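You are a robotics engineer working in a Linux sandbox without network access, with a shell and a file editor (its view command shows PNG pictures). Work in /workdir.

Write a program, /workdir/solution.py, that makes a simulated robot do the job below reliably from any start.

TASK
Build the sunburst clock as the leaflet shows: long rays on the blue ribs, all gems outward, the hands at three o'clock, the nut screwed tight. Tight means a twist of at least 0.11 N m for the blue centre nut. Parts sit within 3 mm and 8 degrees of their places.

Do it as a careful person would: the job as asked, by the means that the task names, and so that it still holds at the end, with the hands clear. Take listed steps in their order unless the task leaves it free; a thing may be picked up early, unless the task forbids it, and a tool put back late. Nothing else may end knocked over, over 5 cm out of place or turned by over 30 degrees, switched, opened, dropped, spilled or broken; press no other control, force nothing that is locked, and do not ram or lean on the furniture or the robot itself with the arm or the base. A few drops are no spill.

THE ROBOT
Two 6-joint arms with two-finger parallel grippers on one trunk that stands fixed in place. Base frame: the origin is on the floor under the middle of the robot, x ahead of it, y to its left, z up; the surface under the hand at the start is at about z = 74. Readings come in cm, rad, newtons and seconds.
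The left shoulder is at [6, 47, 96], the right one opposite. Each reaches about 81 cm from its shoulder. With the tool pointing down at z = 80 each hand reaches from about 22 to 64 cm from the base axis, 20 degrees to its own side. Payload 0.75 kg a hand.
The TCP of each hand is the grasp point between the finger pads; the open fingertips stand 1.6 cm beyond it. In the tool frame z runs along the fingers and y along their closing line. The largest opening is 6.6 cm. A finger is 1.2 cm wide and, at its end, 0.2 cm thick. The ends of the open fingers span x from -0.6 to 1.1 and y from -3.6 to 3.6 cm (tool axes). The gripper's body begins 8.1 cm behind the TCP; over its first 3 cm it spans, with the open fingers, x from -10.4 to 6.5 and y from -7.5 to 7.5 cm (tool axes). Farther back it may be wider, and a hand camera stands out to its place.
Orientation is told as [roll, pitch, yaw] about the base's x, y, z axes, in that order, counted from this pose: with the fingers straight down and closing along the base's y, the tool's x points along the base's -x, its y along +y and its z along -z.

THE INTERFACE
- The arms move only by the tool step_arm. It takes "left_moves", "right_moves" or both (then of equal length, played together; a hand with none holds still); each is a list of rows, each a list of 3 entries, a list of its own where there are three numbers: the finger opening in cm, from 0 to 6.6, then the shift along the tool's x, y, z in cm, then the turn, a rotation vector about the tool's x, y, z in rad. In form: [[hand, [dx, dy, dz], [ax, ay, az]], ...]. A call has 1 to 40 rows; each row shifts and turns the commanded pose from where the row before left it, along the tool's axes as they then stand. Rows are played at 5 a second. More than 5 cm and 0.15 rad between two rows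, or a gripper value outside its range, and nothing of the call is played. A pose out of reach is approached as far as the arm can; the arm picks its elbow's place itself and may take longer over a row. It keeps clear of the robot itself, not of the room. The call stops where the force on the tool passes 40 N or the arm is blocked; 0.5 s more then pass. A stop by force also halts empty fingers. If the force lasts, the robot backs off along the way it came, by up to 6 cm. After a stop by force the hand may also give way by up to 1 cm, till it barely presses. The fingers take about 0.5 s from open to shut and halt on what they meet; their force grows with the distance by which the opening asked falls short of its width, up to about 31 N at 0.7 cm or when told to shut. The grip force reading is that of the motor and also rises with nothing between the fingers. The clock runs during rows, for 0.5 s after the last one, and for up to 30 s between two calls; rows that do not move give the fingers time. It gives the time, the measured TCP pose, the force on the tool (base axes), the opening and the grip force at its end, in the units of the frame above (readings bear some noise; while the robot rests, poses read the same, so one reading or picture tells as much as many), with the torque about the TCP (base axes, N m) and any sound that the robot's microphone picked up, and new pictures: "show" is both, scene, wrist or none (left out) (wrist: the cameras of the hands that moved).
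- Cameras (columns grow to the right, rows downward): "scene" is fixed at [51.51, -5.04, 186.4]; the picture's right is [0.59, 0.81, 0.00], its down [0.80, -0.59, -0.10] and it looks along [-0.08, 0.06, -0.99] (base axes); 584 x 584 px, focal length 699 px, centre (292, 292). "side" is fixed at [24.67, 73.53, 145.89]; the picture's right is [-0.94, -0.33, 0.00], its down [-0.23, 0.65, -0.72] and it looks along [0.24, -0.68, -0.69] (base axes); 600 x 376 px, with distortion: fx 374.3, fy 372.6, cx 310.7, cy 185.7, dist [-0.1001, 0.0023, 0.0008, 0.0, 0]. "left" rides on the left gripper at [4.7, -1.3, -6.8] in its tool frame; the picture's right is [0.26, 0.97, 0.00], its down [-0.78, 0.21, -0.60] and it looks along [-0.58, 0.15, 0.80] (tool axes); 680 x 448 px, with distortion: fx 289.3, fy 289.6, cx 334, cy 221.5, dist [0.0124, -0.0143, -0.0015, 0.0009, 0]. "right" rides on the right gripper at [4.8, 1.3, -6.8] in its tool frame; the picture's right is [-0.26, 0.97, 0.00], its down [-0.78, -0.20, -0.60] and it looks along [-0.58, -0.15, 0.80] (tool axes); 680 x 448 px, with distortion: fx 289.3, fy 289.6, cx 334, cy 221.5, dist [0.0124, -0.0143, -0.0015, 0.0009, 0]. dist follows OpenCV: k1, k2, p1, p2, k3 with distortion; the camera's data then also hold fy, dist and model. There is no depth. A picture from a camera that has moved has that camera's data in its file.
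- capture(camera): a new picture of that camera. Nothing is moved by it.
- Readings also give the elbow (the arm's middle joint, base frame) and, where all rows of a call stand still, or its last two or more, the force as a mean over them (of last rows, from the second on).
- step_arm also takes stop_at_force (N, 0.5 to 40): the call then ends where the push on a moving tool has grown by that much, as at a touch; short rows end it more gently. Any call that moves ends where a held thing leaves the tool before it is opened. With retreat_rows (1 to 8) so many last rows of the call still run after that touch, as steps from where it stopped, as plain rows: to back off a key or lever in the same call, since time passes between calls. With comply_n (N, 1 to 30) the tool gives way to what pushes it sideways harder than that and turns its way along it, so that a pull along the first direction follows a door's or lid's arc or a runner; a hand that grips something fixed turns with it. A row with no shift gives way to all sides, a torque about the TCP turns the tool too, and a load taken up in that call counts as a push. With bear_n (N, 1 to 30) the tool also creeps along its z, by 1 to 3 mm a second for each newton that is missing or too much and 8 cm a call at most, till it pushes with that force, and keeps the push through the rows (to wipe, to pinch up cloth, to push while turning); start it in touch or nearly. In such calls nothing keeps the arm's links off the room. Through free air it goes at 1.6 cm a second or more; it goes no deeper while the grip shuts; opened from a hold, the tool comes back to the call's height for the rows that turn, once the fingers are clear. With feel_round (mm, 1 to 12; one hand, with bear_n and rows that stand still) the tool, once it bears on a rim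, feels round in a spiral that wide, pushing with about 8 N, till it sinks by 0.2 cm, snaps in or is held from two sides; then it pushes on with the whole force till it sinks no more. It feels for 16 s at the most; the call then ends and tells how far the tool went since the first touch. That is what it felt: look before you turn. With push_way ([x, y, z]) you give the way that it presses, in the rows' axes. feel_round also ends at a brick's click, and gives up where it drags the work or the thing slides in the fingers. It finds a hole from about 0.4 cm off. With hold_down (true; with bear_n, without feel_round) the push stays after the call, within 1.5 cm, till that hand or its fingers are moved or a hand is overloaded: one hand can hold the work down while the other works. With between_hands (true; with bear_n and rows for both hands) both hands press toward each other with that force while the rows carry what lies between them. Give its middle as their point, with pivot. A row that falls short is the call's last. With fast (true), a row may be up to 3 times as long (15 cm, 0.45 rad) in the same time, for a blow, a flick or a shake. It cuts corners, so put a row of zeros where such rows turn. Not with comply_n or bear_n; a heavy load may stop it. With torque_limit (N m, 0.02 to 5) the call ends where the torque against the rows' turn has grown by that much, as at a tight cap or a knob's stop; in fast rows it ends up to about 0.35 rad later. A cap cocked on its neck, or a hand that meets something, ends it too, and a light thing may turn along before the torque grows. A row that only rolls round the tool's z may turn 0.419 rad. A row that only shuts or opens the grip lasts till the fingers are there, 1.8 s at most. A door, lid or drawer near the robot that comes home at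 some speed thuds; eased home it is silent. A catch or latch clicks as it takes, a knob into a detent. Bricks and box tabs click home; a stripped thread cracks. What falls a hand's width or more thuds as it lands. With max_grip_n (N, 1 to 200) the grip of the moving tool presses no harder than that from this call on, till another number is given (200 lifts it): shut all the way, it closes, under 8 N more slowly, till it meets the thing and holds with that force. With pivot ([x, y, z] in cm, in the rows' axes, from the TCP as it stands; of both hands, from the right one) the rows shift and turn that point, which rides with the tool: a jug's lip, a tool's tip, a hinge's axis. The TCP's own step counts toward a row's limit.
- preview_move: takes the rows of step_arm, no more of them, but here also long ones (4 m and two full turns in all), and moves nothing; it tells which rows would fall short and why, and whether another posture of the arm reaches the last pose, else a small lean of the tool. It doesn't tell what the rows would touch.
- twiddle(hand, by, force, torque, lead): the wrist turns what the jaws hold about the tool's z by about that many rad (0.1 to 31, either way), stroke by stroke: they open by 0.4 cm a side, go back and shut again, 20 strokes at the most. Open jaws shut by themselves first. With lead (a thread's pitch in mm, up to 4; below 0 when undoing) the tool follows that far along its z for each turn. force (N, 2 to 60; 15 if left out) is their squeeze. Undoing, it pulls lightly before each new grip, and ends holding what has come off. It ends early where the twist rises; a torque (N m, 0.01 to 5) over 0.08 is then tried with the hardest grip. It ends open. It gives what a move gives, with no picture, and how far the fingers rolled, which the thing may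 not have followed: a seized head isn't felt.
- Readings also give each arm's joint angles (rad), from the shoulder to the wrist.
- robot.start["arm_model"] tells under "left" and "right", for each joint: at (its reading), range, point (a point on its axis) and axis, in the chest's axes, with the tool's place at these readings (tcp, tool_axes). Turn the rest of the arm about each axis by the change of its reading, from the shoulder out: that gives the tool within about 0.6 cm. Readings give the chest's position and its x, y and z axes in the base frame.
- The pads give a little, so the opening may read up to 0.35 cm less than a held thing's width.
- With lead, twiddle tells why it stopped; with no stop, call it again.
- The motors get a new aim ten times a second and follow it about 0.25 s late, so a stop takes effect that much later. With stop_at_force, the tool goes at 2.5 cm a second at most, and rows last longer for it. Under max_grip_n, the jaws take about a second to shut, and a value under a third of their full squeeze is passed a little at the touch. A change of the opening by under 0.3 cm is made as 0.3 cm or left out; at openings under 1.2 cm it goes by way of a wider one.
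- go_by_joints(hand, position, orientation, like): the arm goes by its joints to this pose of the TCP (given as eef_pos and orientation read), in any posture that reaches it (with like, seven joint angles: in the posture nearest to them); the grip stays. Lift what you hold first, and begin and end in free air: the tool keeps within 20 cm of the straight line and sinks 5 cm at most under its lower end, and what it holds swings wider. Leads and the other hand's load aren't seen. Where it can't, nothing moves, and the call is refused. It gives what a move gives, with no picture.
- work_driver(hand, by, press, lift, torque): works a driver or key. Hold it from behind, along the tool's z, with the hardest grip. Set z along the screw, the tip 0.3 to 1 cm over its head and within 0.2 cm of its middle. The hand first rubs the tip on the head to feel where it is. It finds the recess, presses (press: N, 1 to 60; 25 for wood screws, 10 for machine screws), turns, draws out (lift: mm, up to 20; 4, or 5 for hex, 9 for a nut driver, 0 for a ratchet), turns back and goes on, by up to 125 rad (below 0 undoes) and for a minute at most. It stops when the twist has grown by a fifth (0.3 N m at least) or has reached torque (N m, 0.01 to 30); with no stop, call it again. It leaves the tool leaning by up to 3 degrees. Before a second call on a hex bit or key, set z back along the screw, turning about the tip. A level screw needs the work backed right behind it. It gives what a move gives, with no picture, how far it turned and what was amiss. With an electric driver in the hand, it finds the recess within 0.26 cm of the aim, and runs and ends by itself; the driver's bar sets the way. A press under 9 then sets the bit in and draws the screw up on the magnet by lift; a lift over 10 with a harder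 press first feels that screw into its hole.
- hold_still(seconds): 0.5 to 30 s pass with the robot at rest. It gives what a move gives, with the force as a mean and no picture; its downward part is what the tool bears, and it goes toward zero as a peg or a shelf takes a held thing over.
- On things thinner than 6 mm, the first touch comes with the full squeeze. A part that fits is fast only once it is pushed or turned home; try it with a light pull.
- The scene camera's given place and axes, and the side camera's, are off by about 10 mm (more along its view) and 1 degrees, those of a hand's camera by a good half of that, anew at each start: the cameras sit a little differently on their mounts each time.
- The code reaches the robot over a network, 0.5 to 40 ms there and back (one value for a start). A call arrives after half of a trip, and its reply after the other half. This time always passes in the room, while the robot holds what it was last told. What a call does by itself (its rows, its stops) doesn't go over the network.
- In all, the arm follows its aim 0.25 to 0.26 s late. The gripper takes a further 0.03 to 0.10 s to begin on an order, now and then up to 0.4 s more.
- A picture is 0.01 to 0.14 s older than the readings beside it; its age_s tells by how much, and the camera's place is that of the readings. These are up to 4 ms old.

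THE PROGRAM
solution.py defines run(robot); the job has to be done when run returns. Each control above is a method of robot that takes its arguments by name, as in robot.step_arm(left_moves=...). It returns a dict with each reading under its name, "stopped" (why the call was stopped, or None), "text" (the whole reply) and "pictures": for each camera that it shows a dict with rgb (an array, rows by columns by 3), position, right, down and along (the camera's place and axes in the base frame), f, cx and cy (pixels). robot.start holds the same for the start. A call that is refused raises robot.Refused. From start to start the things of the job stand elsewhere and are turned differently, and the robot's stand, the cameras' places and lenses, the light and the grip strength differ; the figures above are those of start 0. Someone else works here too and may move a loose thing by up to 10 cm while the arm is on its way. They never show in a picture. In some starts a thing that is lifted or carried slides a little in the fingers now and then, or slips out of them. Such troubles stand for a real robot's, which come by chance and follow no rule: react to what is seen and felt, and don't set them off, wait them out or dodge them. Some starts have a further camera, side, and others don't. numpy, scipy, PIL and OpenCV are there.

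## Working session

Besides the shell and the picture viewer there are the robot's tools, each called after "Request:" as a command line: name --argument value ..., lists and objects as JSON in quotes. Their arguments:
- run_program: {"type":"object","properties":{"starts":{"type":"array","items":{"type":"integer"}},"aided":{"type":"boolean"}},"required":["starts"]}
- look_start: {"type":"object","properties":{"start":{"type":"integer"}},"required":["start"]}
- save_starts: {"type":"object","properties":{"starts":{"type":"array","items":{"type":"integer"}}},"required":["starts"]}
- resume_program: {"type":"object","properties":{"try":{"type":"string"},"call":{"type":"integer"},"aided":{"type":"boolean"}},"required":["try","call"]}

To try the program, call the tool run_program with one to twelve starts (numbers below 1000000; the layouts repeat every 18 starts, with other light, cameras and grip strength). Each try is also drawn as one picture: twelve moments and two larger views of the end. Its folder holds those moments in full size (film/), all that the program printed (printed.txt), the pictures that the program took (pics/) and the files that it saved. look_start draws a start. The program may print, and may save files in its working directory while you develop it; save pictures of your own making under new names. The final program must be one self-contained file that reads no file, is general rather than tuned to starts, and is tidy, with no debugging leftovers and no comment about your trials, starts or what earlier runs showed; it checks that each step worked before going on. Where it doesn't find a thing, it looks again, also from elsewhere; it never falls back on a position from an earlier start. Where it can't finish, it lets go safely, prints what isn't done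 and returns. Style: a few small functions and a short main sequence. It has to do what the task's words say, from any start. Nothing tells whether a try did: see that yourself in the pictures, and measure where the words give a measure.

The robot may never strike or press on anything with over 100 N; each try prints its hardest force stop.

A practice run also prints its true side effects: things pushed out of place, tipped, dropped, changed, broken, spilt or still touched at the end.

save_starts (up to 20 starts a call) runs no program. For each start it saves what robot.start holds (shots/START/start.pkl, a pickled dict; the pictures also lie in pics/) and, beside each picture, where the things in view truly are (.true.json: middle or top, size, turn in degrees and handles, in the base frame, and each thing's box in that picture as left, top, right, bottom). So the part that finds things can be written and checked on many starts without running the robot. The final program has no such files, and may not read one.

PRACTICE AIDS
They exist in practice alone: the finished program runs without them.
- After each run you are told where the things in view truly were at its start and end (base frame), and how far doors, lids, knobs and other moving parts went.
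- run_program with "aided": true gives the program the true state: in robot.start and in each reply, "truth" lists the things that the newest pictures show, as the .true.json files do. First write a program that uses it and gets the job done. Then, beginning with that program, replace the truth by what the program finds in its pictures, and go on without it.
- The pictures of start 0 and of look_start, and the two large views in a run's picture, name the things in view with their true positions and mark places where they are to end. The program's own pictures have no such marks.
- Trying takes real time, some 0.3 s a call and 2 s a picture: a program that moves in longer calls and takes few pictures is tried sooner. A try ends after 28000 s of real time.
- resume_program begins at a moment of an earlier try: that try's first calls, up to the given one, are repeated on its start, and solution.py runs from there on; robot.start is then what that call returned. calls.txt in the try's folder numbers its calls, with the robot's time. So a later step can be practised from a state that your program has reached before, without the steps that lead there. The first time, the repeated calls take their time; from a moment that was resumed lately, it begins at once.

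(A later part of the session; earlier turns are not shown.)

View /workdir/pics/m.png

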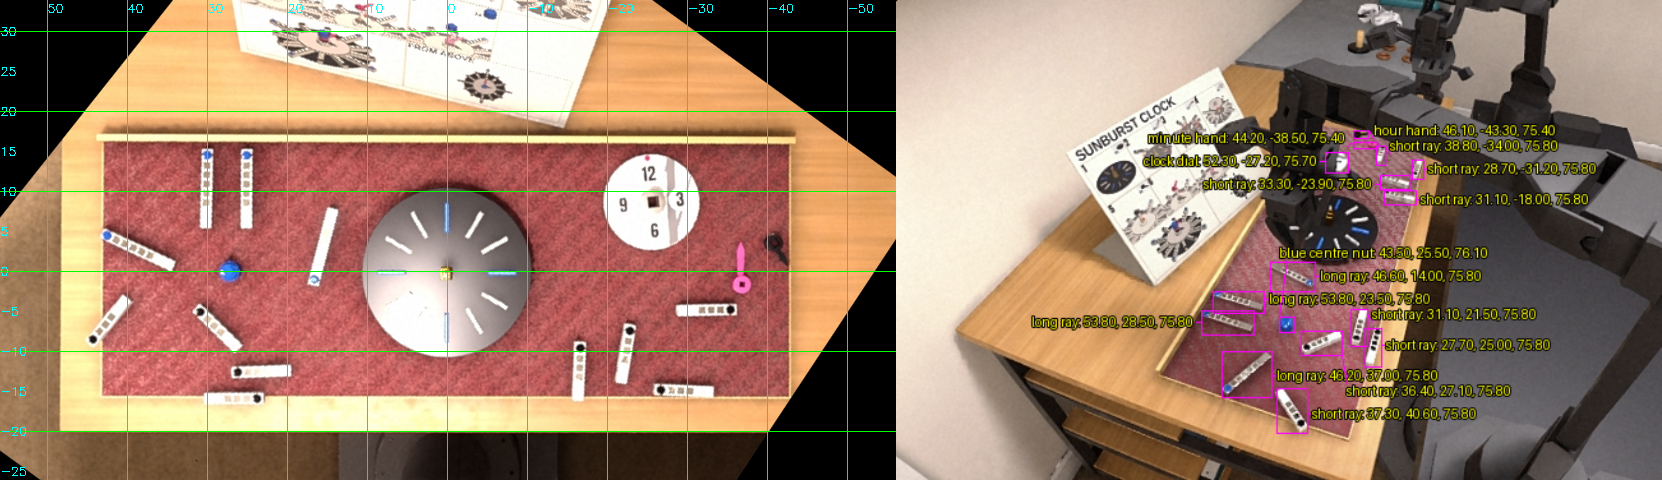

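```bash
cd /workdir; cat mk.sh; wc -l src/*; cat src/a_geom.py
```

```text
#!/bin/bash
cd /workdir/src; cat a_geom.py b_vision.py c_arm.py d_job.py > main.py
if [ "$1" = final ]; then cp main.py ../solution.py; else cat main.py z_shim.py $1 > ../solution.py; fi
python3 -c "import ast;ast.parse(open('/workdir/solution.py').read())"; wc -l main.py
  140 src/a_geom.py
  137 src/b_vision.py
  221 src/c_arm.py
  265 src/d_job.py
  763 src/main.py
   66 src/z_shim.py
 1592 total
"""Builds the sunburst clock: long rays, short rays, dial, hour hand, minute hand, nut.

The scene camera tells roughly where things lie. Each hand's camera is calibrated on the bare
clock body, then measures every part before it is gripped, in the grip, and on its seat.
Units are cm and rad; a pose is a 4x4 matrix, a twist a shift and a rotation vector.
"""
from dataclasses import dataclass, field
from itertools import count, product

import cv2
import numpy as np
from numpy.linalg import inv, norm
from scipy.optimize import least_squares, linear_sum_assignment
from scipy.spatial.transform import Rotation

random = np.random.default_rng(0)


class Stuck(Exception):
    """The job cannot go on."""


# ---------------------------------------------------------------- poses

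def pose(*values):
    """The pose of a twist, given as an array (or a stack of them) or as its first numbers."""
    t = np.asarray(values[0]) if np.ndim(values[0]) else np.pad(values, (0, 6 - len(values)))
    m = np.tile(np.eye(4), t.shape[:-1] + (1, 1))
    m[..., :3, :3] = Rotation.from_rotvec(t[..., 3:]).as_matrix()
    m[..., :3, 3] = t[..., :3]
    return m


def twist(m):
    return np.concatenate([m[..., :3, 3], Rotation.from_matrix(m[..., :3, :3]).as_rotvec()], -1)


def turn(x=0.0, y=0.0, z=0.0):
    return pose(0, 0, 0, x, y, z)


def raised(m, height):
    return pose(0, 0, height) @ m


def apply(m, points):
    return points @ np.swapaxes(m[..., :3, :3], -1, -2) + m[..., None, :3, 3]


# ---------------------------------------------------------------- what things look like
# A shape is a convex point set and the mix of red, green and blue in which it outshines what
# borders on it (None: it only hides). Later shapes cover earlier ones.

PALE, GREY, BRIGHT = (-1, 1, 1), (-1.5, 1.5, 0), (0, 0, 1)
DARK, BLUE, PINK = (-1, 0, 0), (-1, 0, 1), (0.3, -1.3, 1)


def box(xs, ys, zs):
    return np.array(list(product(xs, ys, zs)), float)


def rings(*radii_and_heights, sides=24, x=0.0):
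    angles = np.arange(sides) * 2 * np.pi / sides
    return np.array([[x + r * np.cos(a), r * np.sin(a), z]
                     for r, z in radii_and_heights for a in angles])


def ray_shapes(length, tiles, gem_colour):
    ends, sides, top = (-length / 2, length / 2), (-0.65, 0.65), 0.58
    starts = np.linspace(ends[0] + 2.56, ends[1] - 2.43, tiles)
    return [(box(ends, sides, (-top, top)), GREY), (box(ends, sides, [top]), PALE),
            *[(box((x, x + 0.9), (-0.45, 0.45), [top + 0.05]), DARK) for x in starts],
            (rings((0.59, top + 0.05), (0.3, 0.92), sides=12, x=ends[1] - 0.72), gem_colour)]


def hand_shapes(length, colour):
    faces = (0.05, 0.3)
    pointer = np.vstack([box([1], (-0.3, 0.3), faces), box([length - 1.2], (-0.46, 0.46), faces),
                         box([length], [0], faces)])
    return [(pointer, colour), (rings((1.1, 0), (1.1, 0.9)), colour)]


def finger_shapes(opening):
    """The two fingers in the tool frame; only their tapered ends are known well."""
    def cut(z):
        along = (1.6 - z) / 3.1
        return box((-0.16 - 1.075 * along, 0.83 + 0.628 * along),
                   opening / 2 + np.array([0.007 + 0.291 * along, 0.167 + 1.34 * along]), [z])
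    return [(np.vstack([cut(low), cut(high)]) * [1, side, 1], colour)
            for low, high, colour in ((1.6, -1.5, DARK), (-1.4, -5.5, None)) for side in (-1, 1)]


RIB = np.vstack([box((5.0, 8.6), (-0.246, 0.246), (0, 0.56)), box((5.21, 8.39), (-0.03, 0.03), [0.78])])
POST_TOP, DISK_RADIUS, DISK_HEIGHT, MAT_HEIGHT = 5.4, 10.46, 2.1, 1.0
CLOCK = [(rings((DISK_RADIUS, 0), (DISK_RADIUS, -0.5), sides=48), GREY),
         *[(apply(turn(z=hour * np.pi / 6), RIB), BRIGHT if hour % 3 else BLUE) for hour in range(12)],
         (np.vstack([box((-0.7, 0.7), (-0.7, 0.7), (0, 2.5)), rings((0.3, POST_TOP), sides=8)]), None)]


@dataclass(eq=False)
class Kind:
    """A kind of part. Its frame has x toward the gem, the 12 or the pointer, and z up."""
    name: str
    shapes: list
    width: float       # between the fingers
    floor: float       # height of the face that the fingertips have to stay above
    seats: list        # where it ends, in the clock's frame
    entry: float       # height over its seat at which it first meets the rib or the post
    headings: tuple    # ways that the hand may face when it grips
    offsets: tuple = (0.0,)   # places along x where it may be gripped

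    @property
    def bottom(self):
        return min(points[:, 2].min() for points, _ in self.shapes)


def ray_kind(name, length, tiles, gem_colour, hours):
    seats = [turn(z=hour * np.pi / 6) @ pose(4.2 + length / 2, 0, 0.58) for hour in hours]
    return Kind(name, ray_shapes(length, tiles, gem_colour), 1.3, -0.58, seats, 0.8, (0, np.pi), (-2.5, -1.5, -0.5, 0.5))


ANY_WAY = tuple(np.radians(np.arange(0, 360, 15)))
ALONG_POINTER = tuple(a for a in ANY_WAY if abs(np.cos(a)) > 0.7)
LONG = ray_kind("long ray", 9.8, 5, BLUE, (0, 3, 6, 9))
SHORT = ray_kind("short ray", 7.3, 3, DARK, (1, 2, 4, 5, 7, 8, 10, 11))
DIAL = Kind("dial", [(rings((6, 0), (6, 0.4)), PALE), (rings((0.3, 0.45), (0.15, 0.65), sides=8, x=5.5), PINK),
                     (rings((1.55, 1.5)), DARK)], 3.1, 0.4, [pose(0, 0, 1.2)], 4.2, ANY_WAY)
HOUR = Kind("hour hand", hand_shapes(3.6, DARK), 2.2, 0, [pose(0, 0, 2.7, 0, 0, -np.pi / 2)], 2.7, ALONG_POINTER)
MINUTE = Kind("minute hand", hand_shapes(5.4, PINK), 2.2, 0, [pose(0, 0, 3.6)], 1.8, ALONG_POINTER)
NUT = Kind("nut", [(rings((1.2, 0), (1.2, 1.4), (1.0, 1.7), (0.5, 2.2), sides=12), BLUE)], 2.35, 0,
           [pose(0, 0, 4.5)], 0.9, ANY_WAY[1::2])
ORDER = (LONG, SHORT, DIAL, HOUR, MINUTE, NUT)


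@dataclass(eq=False)
class Part:
    kind: Kind
    pose: np.ndarray
```

```bash
cd /workdir; cat src/b_vision.py src/c_arm.py
```

```text
# ---------------------------------------------------------------- seeing

def camera_place(picture):
    axes = np.array([picture["right"], picture["down"], picture["along"]]).T
    return pose(*picture["position"], *Rotation.from_matrix(axes).as_rotvec())


def fill(canvas, corners, value):
    hull = cv2.convexHull(np.clip(corners * 16, -1e5, 1e5).round().astype(np.int32))
    cv2.fillConvexPoly(canvas, hull, value, shift=4)


class View:
    """An undistorted picture and its camera's place. A fourth layer marks the usable pixels."""

    def __init__(self, picture, place):
        self.place, self.f, self.centre = place, picture["f"], np.array([picture["cx"], picture["cy"]])
        lens = np.array([[self.f, 0, picture["cx"]], [0, picture.get("fy", self.f), picture["cy"]], [0, 0, 1]])
        ideal = lens.copy()
        ideal[1, 1] = self.f
        image = np.dstack([picture["rgb"], np.ones(picture["rgb"].shape[:2])]).astype(np.float32)
        self.image = cv2.undistort(image, lens, np.array(picture.get("dist", np.zeros(5))), None, ideal)

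    def project(self, points):
        seen = apply(inv(self.place), points)
        return seen[..., :2] / np.maximum(seen[..., 2:], 0.3) * self.f + self.centre

    def hide(self, shapes, frame):
        mask = np.zeros(self.image.shape[:2], np.uint8)
        for points, _ in shapes:
            fill(mask, self.project(apply(frame, points)), 1)
        self.image[cv2.dilate(mask, np.ones((5, 5))) > 0, 3] = 0
        return self

    def from_above(self, xs, ys, z):
        """The picture as it falls on a level plane; rows follow y and columns x."""
        grid = np.stack(np.broadcast_arrays(xs[None], ys[:, None], z), -1)
        return pixels(self.image, self.project(grid))


def pixels(image, spots):
    return cv2.remap(image, spots.astype(np.float32), None, cv2.INTER_LINEAR)


class Outline:
    """Spots along the visible edges of some shapes in one view, and how they move with a twist."""

    def __init__(self, view, shapes, frame, spacing):
        layers, found = np.full(view.image.shape[:2], -1, np.float32), []
        for layer, (points, colour) in enumerate(shapes):
            corners = view.project(apply(frame, points))
            fill(layers, corners, layer)
            loop = cv2.convexHull(corners.astype(np.float32), returnPoints=False)[:, 0]
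            loop = np.r_[loop, loop[0]]
            sides = np.diff(corners[loop], axis=0)
            run = np.r_[0, np.cumsum(norm(sides, axis=1))]
            if colour:
                at = np.linspace(0, run[-1], 2 * int(np.clip(run[-1] / spacing, 8, 150)) + 1)[1::2]
                found.append(np.c_[np.array([np.interp(at, run, axis) for axis in points[loop].T]).T,
                                   sides[np.searchsorted(run, at) - 1, ::-1] * [1, -1],
                                   np.tile([*colour, layer], (len(at), 1))])
        points, normals, colours, layer = np.split(np.vstack(found), [3, 5, 8], axis=1)
        normals = normals / (norm(normals, axis=1, keepdims=True) + 1e-9)
        spots = view.project(apply(frame, points))
        near = spots + np.multiply.outer([-1.5, 1.5, 3], normals)
        keep = ((pixels(layers, near) <= layer.T) & (pixels(view.image, near)[..., 3] > 0.9)).all(0)
        keep[0] |= not keep.any()
        self.view, self.spots, self.normals = view, spots[keep], normals[keep]
        self.colours = colours[keep].astype(np.float32)
        self.flow = (view.project(apply(frame @ pose(1e-4 * np.eye(6)), points[keep])) - self.spots) / 1e-4
        self.across = (self.flow * self.normals).sum(-1).T

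    def contrast(self, moves, blur):
        """The step in colour across each spot, after each of some moves in the picture."""
        image = cv2.blur(self.view.image, (2 * blur + 1,) * 2)
        inner, outer = (pixels(image, moves + (self.spots + side * (blur + 0.5) * self.normals)) for side in (-1, 1))
        return np.einsum("mnc,nc->mn", (inner - outer)[..., :3], self.colours) * (inner[..., 3] * outer[..., 3]) ** 2

    def on_edge(self):
        before, here, after = self.contrast(np.multiply.outer([-2.5, 0, 2.5], self.normals), 1)
        return (here > 12) & (here > before) & (here > after)


@dataclass
class Fit:
    pose: np.ndarray
    support: float            # share of the outline that lies on an edge of the right colour
    score: float
    information: np.ndarray   # inverse covariance of the pose's twist


def fit(views, shapes, guess, sigma, reach):
    """Moves a guessed pose, uncertain by the twist sigma or reach pixels, till the outlines match."""
    sigma, best = np.array(sigma), np.zeros((1, 6))
    for scale in np.geomspace(reach, 0.15, int(3 * np.log(reach / 0.15))):
        outlines = [Outline(view, shapes, guess @ pose(best[0]), 4 + scale) for view in views]
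        across = np.vstack([o.across for o in outlines])
        spread = inv(6 * across.T @ across / len(across) / scale ** 2 + np.diag(2 / sigma ** 2))
        size = 600 if scale > 1 else 200
        trials = np.vstack([best, best[random.integers(len(best), size=size)]
                            + random.normal(size=(size, 6)) @ np.linalg.cholesky(spread).T])
        scores = -2 * ((trials / sigma) ** 2).sum(1)
        for o in outlines:
            steps = o.contrast(np.tensordot(trials - best[0], o.flow, 1), max(1, round(scale / 2)))
            scores += np.arcsinh(np.maximum(steps, -10) / 20).sum(1) * (1 + scale / 4)
        best = trials[np.argsort(-scores)[:20 if scale > 1 else 5]]
    on_edge = np.concatenate([o.on_edge() for o in outlines])
    return Fit(guess @ pose(best[0]), on_edge.sum() / max(len(on_edge), 20), scores.max(),
               across[on_edge].T @ across[on_edge] / 1.5 ** 2)


def search(view, shapes, centre, half, cell, turns=np.radians(np.arange(0, 360, 5))):
    """Level poses round centre at which the shapes match the picture, as (score, pose), best first."""
    size = int(max(norm(points[:, :2], axis=1).max() for points, _ in shapes) / cell) + 1
    xs, ys = (centre[i] + np.arange(-half[i] / cell - size, half[i] / cell + size) * cell for i in (0, 1))
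    scores, total = np.zeros((len(turns), len(ys), len(xs)), np.float32), 0
    for colour in {colour for _, colour in shapes if colour}:
        group = [points for points, c in shapes if c == colour]
        plan = view.from_above(xs, ys, centre[2] + np.vstack(group)[:, 2].mean())
        slope = np.gradient(cv2.GaussianBlur(plan[..., :3] @ np.float32(colour), (0, 0), 0.7))
        slope = slope / (np.hypot(*slope) + 8) * cv2.erode(plan[..., 3], None)
        inflow = -np.gradient(slope[0], axis=0) - np.gradient(slope[1], axis=1)
        edge = sum(cv2.arcLength(cv2.convexHull(np.float32(p[:, :2] / cell)), True) for p in group)
        total += edge ** 0.5
        for layer, angle in zip(scores, turns):
            mask = np.zeros((8 * size + 4,) * 2, np.float32)
            for points in group:
                fill(mask, 4 * (apply(turn(z=angle), points)[:, :2] / cell + size) + 1.5, 1)
            mask = cv2.resize(mask, None, fx=0.25, fy=0.25, interpolation=cv2.INTER_AREA)
            layer += cv2.filter2D(inflow, -1, mask, borderType=cv2.BORDER_CONSTANT) / edge ** 0.5
    top = scores.max(0)
    peaks = size + np.argwhere((top == cv2.dilate(top, np.ones((5, 5))))[size:-size, size:-size])
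    peaks = sorted(peaks, key=lambda p: -top[tuple(p)])
    return [(top[j, i] / total, pose(xs[i], ys[j], centre[2], 0, 0, turns[scores[:, j, i].argmax()]))
            for j, i in peaks[:150]]


# ---------------------------------------------------------------- moving

DOWN = turn(y=np.pi)
REACH = 60.3   # of the wrist from the shoulder, just short of a straight elbow
OPEN = 6.6
LEAD = np.array([[-0.002, -0.024, 0, 0, 0, 0], [0.002, 0.004, 0, 0, 0, 0]])   # to overcome friction, either way


class Arm:
    """One arm. Its readings are off by a fixed angle at each joint, which calibration finds."""

    def __init__(self, robot, side):
        model = robot.start["arm_model"][side]
        shoulder, elbow, wrist = np.array(model["point"])[[1, 3, 5]]
        self.links = norm([elbow - shoulder, wrist - elbow, model["tcp"] - wrist], axis=1)
        self.shoulder = shoulder + robot.start["chest position"]
        self.home = pose(20, 68 * np.sign(shoulder[1]), 105) @ DOWN
        self.robot, self.side, self.opening = robot, side, OPEN
        self.read(robot.start)
        self.aim, self.lead, self.offsets = self.joints, np.zeros(6), np.zeros(6)
        self.mount = inv(self.tool) @ camera_place(robot.start["pictures"][side])

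    def forward(self, q):
        upper, fore = (Rotation.from_euler("ZY", np.stack([q[..., 0], slope], -1))
                       for slope in (q[..., 1], q[..., 1] + q[..., 2]))
        hand = fore * Rotation.from_euler("ZYZ", q[..., 3:])
        tcp = sum(link.apply([0, 0, length]) for link, length in zip((upper, fore, hand), self.links))
        return pose(np.concatenate([self.shoulder + tcp, hand.as_rotvec()], -1))

    def wrist(self, tool):
        return tool[..., :3, 3] - self.links[2] * tool[..., :3, 2] - self.shoulder

    def inverse(self, tool, reach=REACH):
        """Joint angles for a tool pose, or for the nearest one at that height which is in reach."""
        x, y, z = self.wrist(tool).T
        span = np.minimum(norm([x, y, z], axis=0), reach)
        first, second = (np.arccos(np.minimum((a * a + span ** 2 - b * b) / (2 * a * span), 1))
                         for a, b in (self.links[:2], self.links[1::-1]))
        swing, slope = np.arctan2(y, x), np.arccos(z / span)
        fore = Rotation.from_euler("ZY", np.stack([swing, slope + second], -1))
        hand = (fore.inv() * Rotation.from_matrix(tool[..., :3, :3])).as_euler("ZYZ")
        return np.concatenate([np.stack([swing, slope - first, first + second], -1), hand], -1)

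    def strain(self, tools, lift):
        """How awkward tool poses are, and those up to lift above them; far over 20 is impossible."""
        q = self.inverse(tools) - self.offsets
        span = np.maximum(*(norm(self.wrist(raised(tools, h)), axis=-1) for h in (0, lift)))
        over = np.maximum([span - 59.9, abs(q[..., 5]) - 2.85, q[..., 4] - 2.05, 0.3 - q[..., 4]], 0).sum(0)
        return 20 * (1 + tools[..., 2, 2]) + 0.5 * np.maximum(span - 57, 0) + 200 * over

    def read(self, reply):
        angles = Rotation.from_euler("xyz", reply[self.side + "_orientation"]).as_rotvec()
        self.joints = self.inverse(pose(*reply[self.side + "_eef_pos"], *angles) @ DOWN, np.inf)
        self.reply, self.width = reply, reply[self.side + "_opening"]

    @property
    def tool(self):
        return self.forward(self.joints + self.offsets)

    @property
    def aimed(self):
        return self.forward(self.aim + self.offsets)

    def line(self, start, goal, step):
        """Joint angles along a straight line, the wrist rolling the way round that its range allows."""
        first, last = self.forward(np.array([start, goal]) * [1, 1, 1, 1, 1, 0])
        way = twist(inv(first) @ last)
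        for n in count(int(norm(way[:3]) / step) + 2):
            path = self.inverse(first @ pose(np.linspace(0 * way, way, n)))
            path[:, 5] += np.linspace(start[5], goal[5], n)
            path[0], path[-1] = start, goal
            if norm(self.steps(path)[:, 3:], axis=1).max() < 0.135:
                return path

    def steps(self, path):
        tools = self.forward(np.array(path))
        return twist(inv(tools[:-1]) @ tools[1:])

    def move(self, *tools, opening=None, step=4.0, wait=1, **options):
        """Goes through tool poses, then waits some rows. False if the robot stopped on the way."""
        orders = [self.aim + self.lead]
        for tool in tools:
            for joints in self.line(self.aim, self.inverse(tool) - self.offsets, step)[1:]:
                lead = np.clip(self.lead + 6 * (joints - self.aim), *LEAD)
                orders += [self.aim + lead] * bool(norm(lead - self.lead) > 0.01) + [joints + lead]
                self.aim, self.lead = joints, lead
        self.opening = self.opening if opening is None else opening
        rows = [[self.opening, s[:3], s[3:]] for s in self.steps(orders + orders[-1:] * wait).round(7).tolist()]
        return all(self.call(self.robot.step_arm, **{self.side + "_moves": rows[i:i + 40]}, **options)
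                   for i in range(0, len(rows), 40))

    def call(self, control, **arguments):
        self.read(control(**arguments))
        if self.reply["stopped"]:
            self.aim, self.lead = self.joints, np.zeros(6)
        return not self.reply["stopped"]

    def settle(self, tool, within, tries=5):
        """Comes down to a pose until what friction takes off is allowed for. Returns that allowance."""
        lags = [twist(inv(self.tool) @ self.aimed)]
        for _ in range(tries):
            aim = tool @ pose(np.mean(lags[-2:], 0))
            high = self.tool[2, 3] > tool[2, 3] + 0.8
            if not self.move(*[raised(aim, 1)] * (not high), aim, step=1.0):
                break
            lags = lags[len(lags) == 1 and _ == 0:] + [twist(inv(self.tool) @ self.aimed)]
            if norm((self.tool - tool)[:3, 3] * (1, 1, 0.3)) < within:
                break
        return pose(np.mean(lags[-2:], 0))

    def glide(self, tool, **options):
        return self.move(tool @ inv(self.tool) @ self.aimed, step=1.0, **options)

    def grip(self, opening):
        self.move(opening=opening, wait=3)

    def picture(self):
        return self.robot.capture(camera=self.side)["pictures"][self.side]

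    def view(self, picture, joints):
        tool = self.forward(joints + self.offsets)
        return View(picture, tool @ self.mount).hide(finger_shapes(self.width + 0.05), tool)

    def look(self):
        return self.view(self.picture(), self.joints)


def gripper_points(opening):
    """Points on the fingers, the camera and the gripper's body, in the tool frame."""
    fingers = [np.linspace(points[:4], points[4:], 4).reshape(-1, 3) for points, _ in finger_shapes(opening)]
    return np.vstack([*fingers, box(np.linspace(2.5, 7.5, 4), np.linspace(-3.5, 3.5, 5), [-5.5]),
                      box(np.linspace(-10.4, 6.5, 11), np.linspace(-7.5, 7.5, 10), [-8.1])])


class Terrain:
    """The height of whatever stands at each place round the clock."""
    CELL = 0.25

    def __init__(self, clock, parts, floor):
        self.corner, self.heights = clock[:2, 3] - (40, 80), np.full((640, 320), floor, np.float32)
        solids = [apply(clock, points) for points, _ in CLOCK]
        solids += [apply(part.pose, points) for part in parts for points, _ in part.kind.shapes]
        for points in sorted(solids, key=lambda p: p[:, 2].max()):
            fill(self.heights, (points[:, :2] - self.corner) / self.CELL, points[:, 2].max())
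        self.heights = cv2.dilate(self.heights, None)

    def depth(self, tools, points):
        """How far the deepest of the points would stick in something, for each tool pose."""
        spots = apply(tools, points)
        i, j = np.clip(((spots[..., :2] - self.corner) / self.CELL).round().astype(int), 0, (319, 639)).T
        return (self.heights[j, i].T - spots[..., 2]).max(-1)


# ---------------------------------------------------------------- calibrating

CLOCK_VIEWS = ((-2.4, 0.45, 0.0), (-1.6, 0.3, 0.7), (-0.8, 0.55, -0.3), (0.0, 0.2, 0.0),
               (0.8, 0.55, 0.3), (1.6, 0.3, -0.7), (2.4, 0.45, 0.0))   # roll, lean, lean's bearing
MOUNT_SIGMA = np.array([0.5, 0.5, 0.5, 0.008, 0.008, 0.008])
OFFSET_SIGMA = np.array([0.03, 0.012, 0.012, 0.06, 0.06, 0.06])


def clock_views(arm, clock):
    ahead = np.arctan2(*(clock[:2, 3] - arm.shoulder[:2])[::-1])
    return [pose(*clock[:3, 3], 0, 0, ahead + bearing) @ turn(y=-lean) @ turn(z=roll - bearing) @ DOWN @ pose(4, 0, -14)
            for roll, lean, bearing in CLOCK_VIEWS]


def sighting(view, found):
    """A fitted pose in the camera's frame, and the matrix that scales its errors to unit size."""
    covariance = inv(found.information + np.eye(6)) + np.diag([0.03] * 3 + [0.002] * 3) ** 2
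    return inv(view.place) @ found.pose, inv(np.linalg.cholesky(covariance))


def sight_fingers(arm, pictures):
    """Finds the tool frame from the hand's camera; in the mean picture only the fingers stay sharp."""
    view = View({**pictures[0], "rgb": np.mean([p["rgb"] for p in pictures], 0)}, arm.mount)
    found = fit([view], finger_shapes(arm.width), np.eye(4), MOUNT_SIGMA, 40)
    if found.support < 0.4:
        raise Stuck(f"the {arm.side} camera does not show the fingers")
    return sighting(view, found)


def adjust(arms, clock, fingers, sightings):
    """Sets the arms' offsets and mounts so that all sightings agree. Returns the clock and the misfits."""
    mounts = {arm: inv(fingers[arm][0]) for arm in arms}

    def errors(x):
        seen = []
        for arm, values in zip(arms, x[4:].reshape(-1, 12)):
            arm.offsets, arm.mount = values[:6], pose(values[6:]) @ mounts[arm]
            joints, poses, scales = map(np.array, zip(*sightings[arm]))
            cameras = arm.forward(joints + arm.offsets) @ arm.mount
            off = twist(inv(cameras @ poses) @ clock @ pose(*x[:3], 0, 0, x[3]))
            seen += [*np.einsum("nij,nj->ni", scales, off), fingers[arm][1] @ values[6:], arm.offsets / OFFSET_SIGMA]
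        return np.r_[np.ravel(seen), x[:4] / (3, 3, 1, 0.05)]

    x = np.zeros(4 + 12 * len(arms))
    for loss in ("soft_l1", "cauchy"):
        x = least_squares(errors, x, loss=loss, f_scale=2, x_scale="jac", max_nfev=30).x
    return clock @ pose(*x[:3], 0, 0, x[3]), norm(errors(x)[:-4].reshape(-1, 6), axis=1)


def calibrate(arms, clock, shots):
    """shots: for each arm, (joint angles, picture) pairs that show the bare clock. Returns its pose."""
    fingers = {arm: sight_fingers(arm, [picture for _, picture in shots[arm]]) for arm in arms}
    for arm in arms:
        arm.mount = inv(fingers[arm][0])
    for sigma, reach in (((3, 3, 2, 0.08, 0.08, 0.08), 50), ((0.5, 0.5, 0.5, 0.02, 0.02, 0.02), 8)):
        sightings = {arm: [] for arm in arms}
        for arm in arms:
            for joints, picture in shots[arm]:
                view = arm.view(picture, joints)
                found = fit([view], CLOCK, clock, sigma, reach)
                if found.support > 0.55:
                    sightings[arm].append((joints, *sighting(view, found)))
            if len(sightings[arm]) < (2 if reach > 10 else 5):
                raise Stuck(f"the {arm.side} camera does not show the clock well enough")
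        clock, misfits = adjust(arms, clock, fingers, sightings)
    return clock
```

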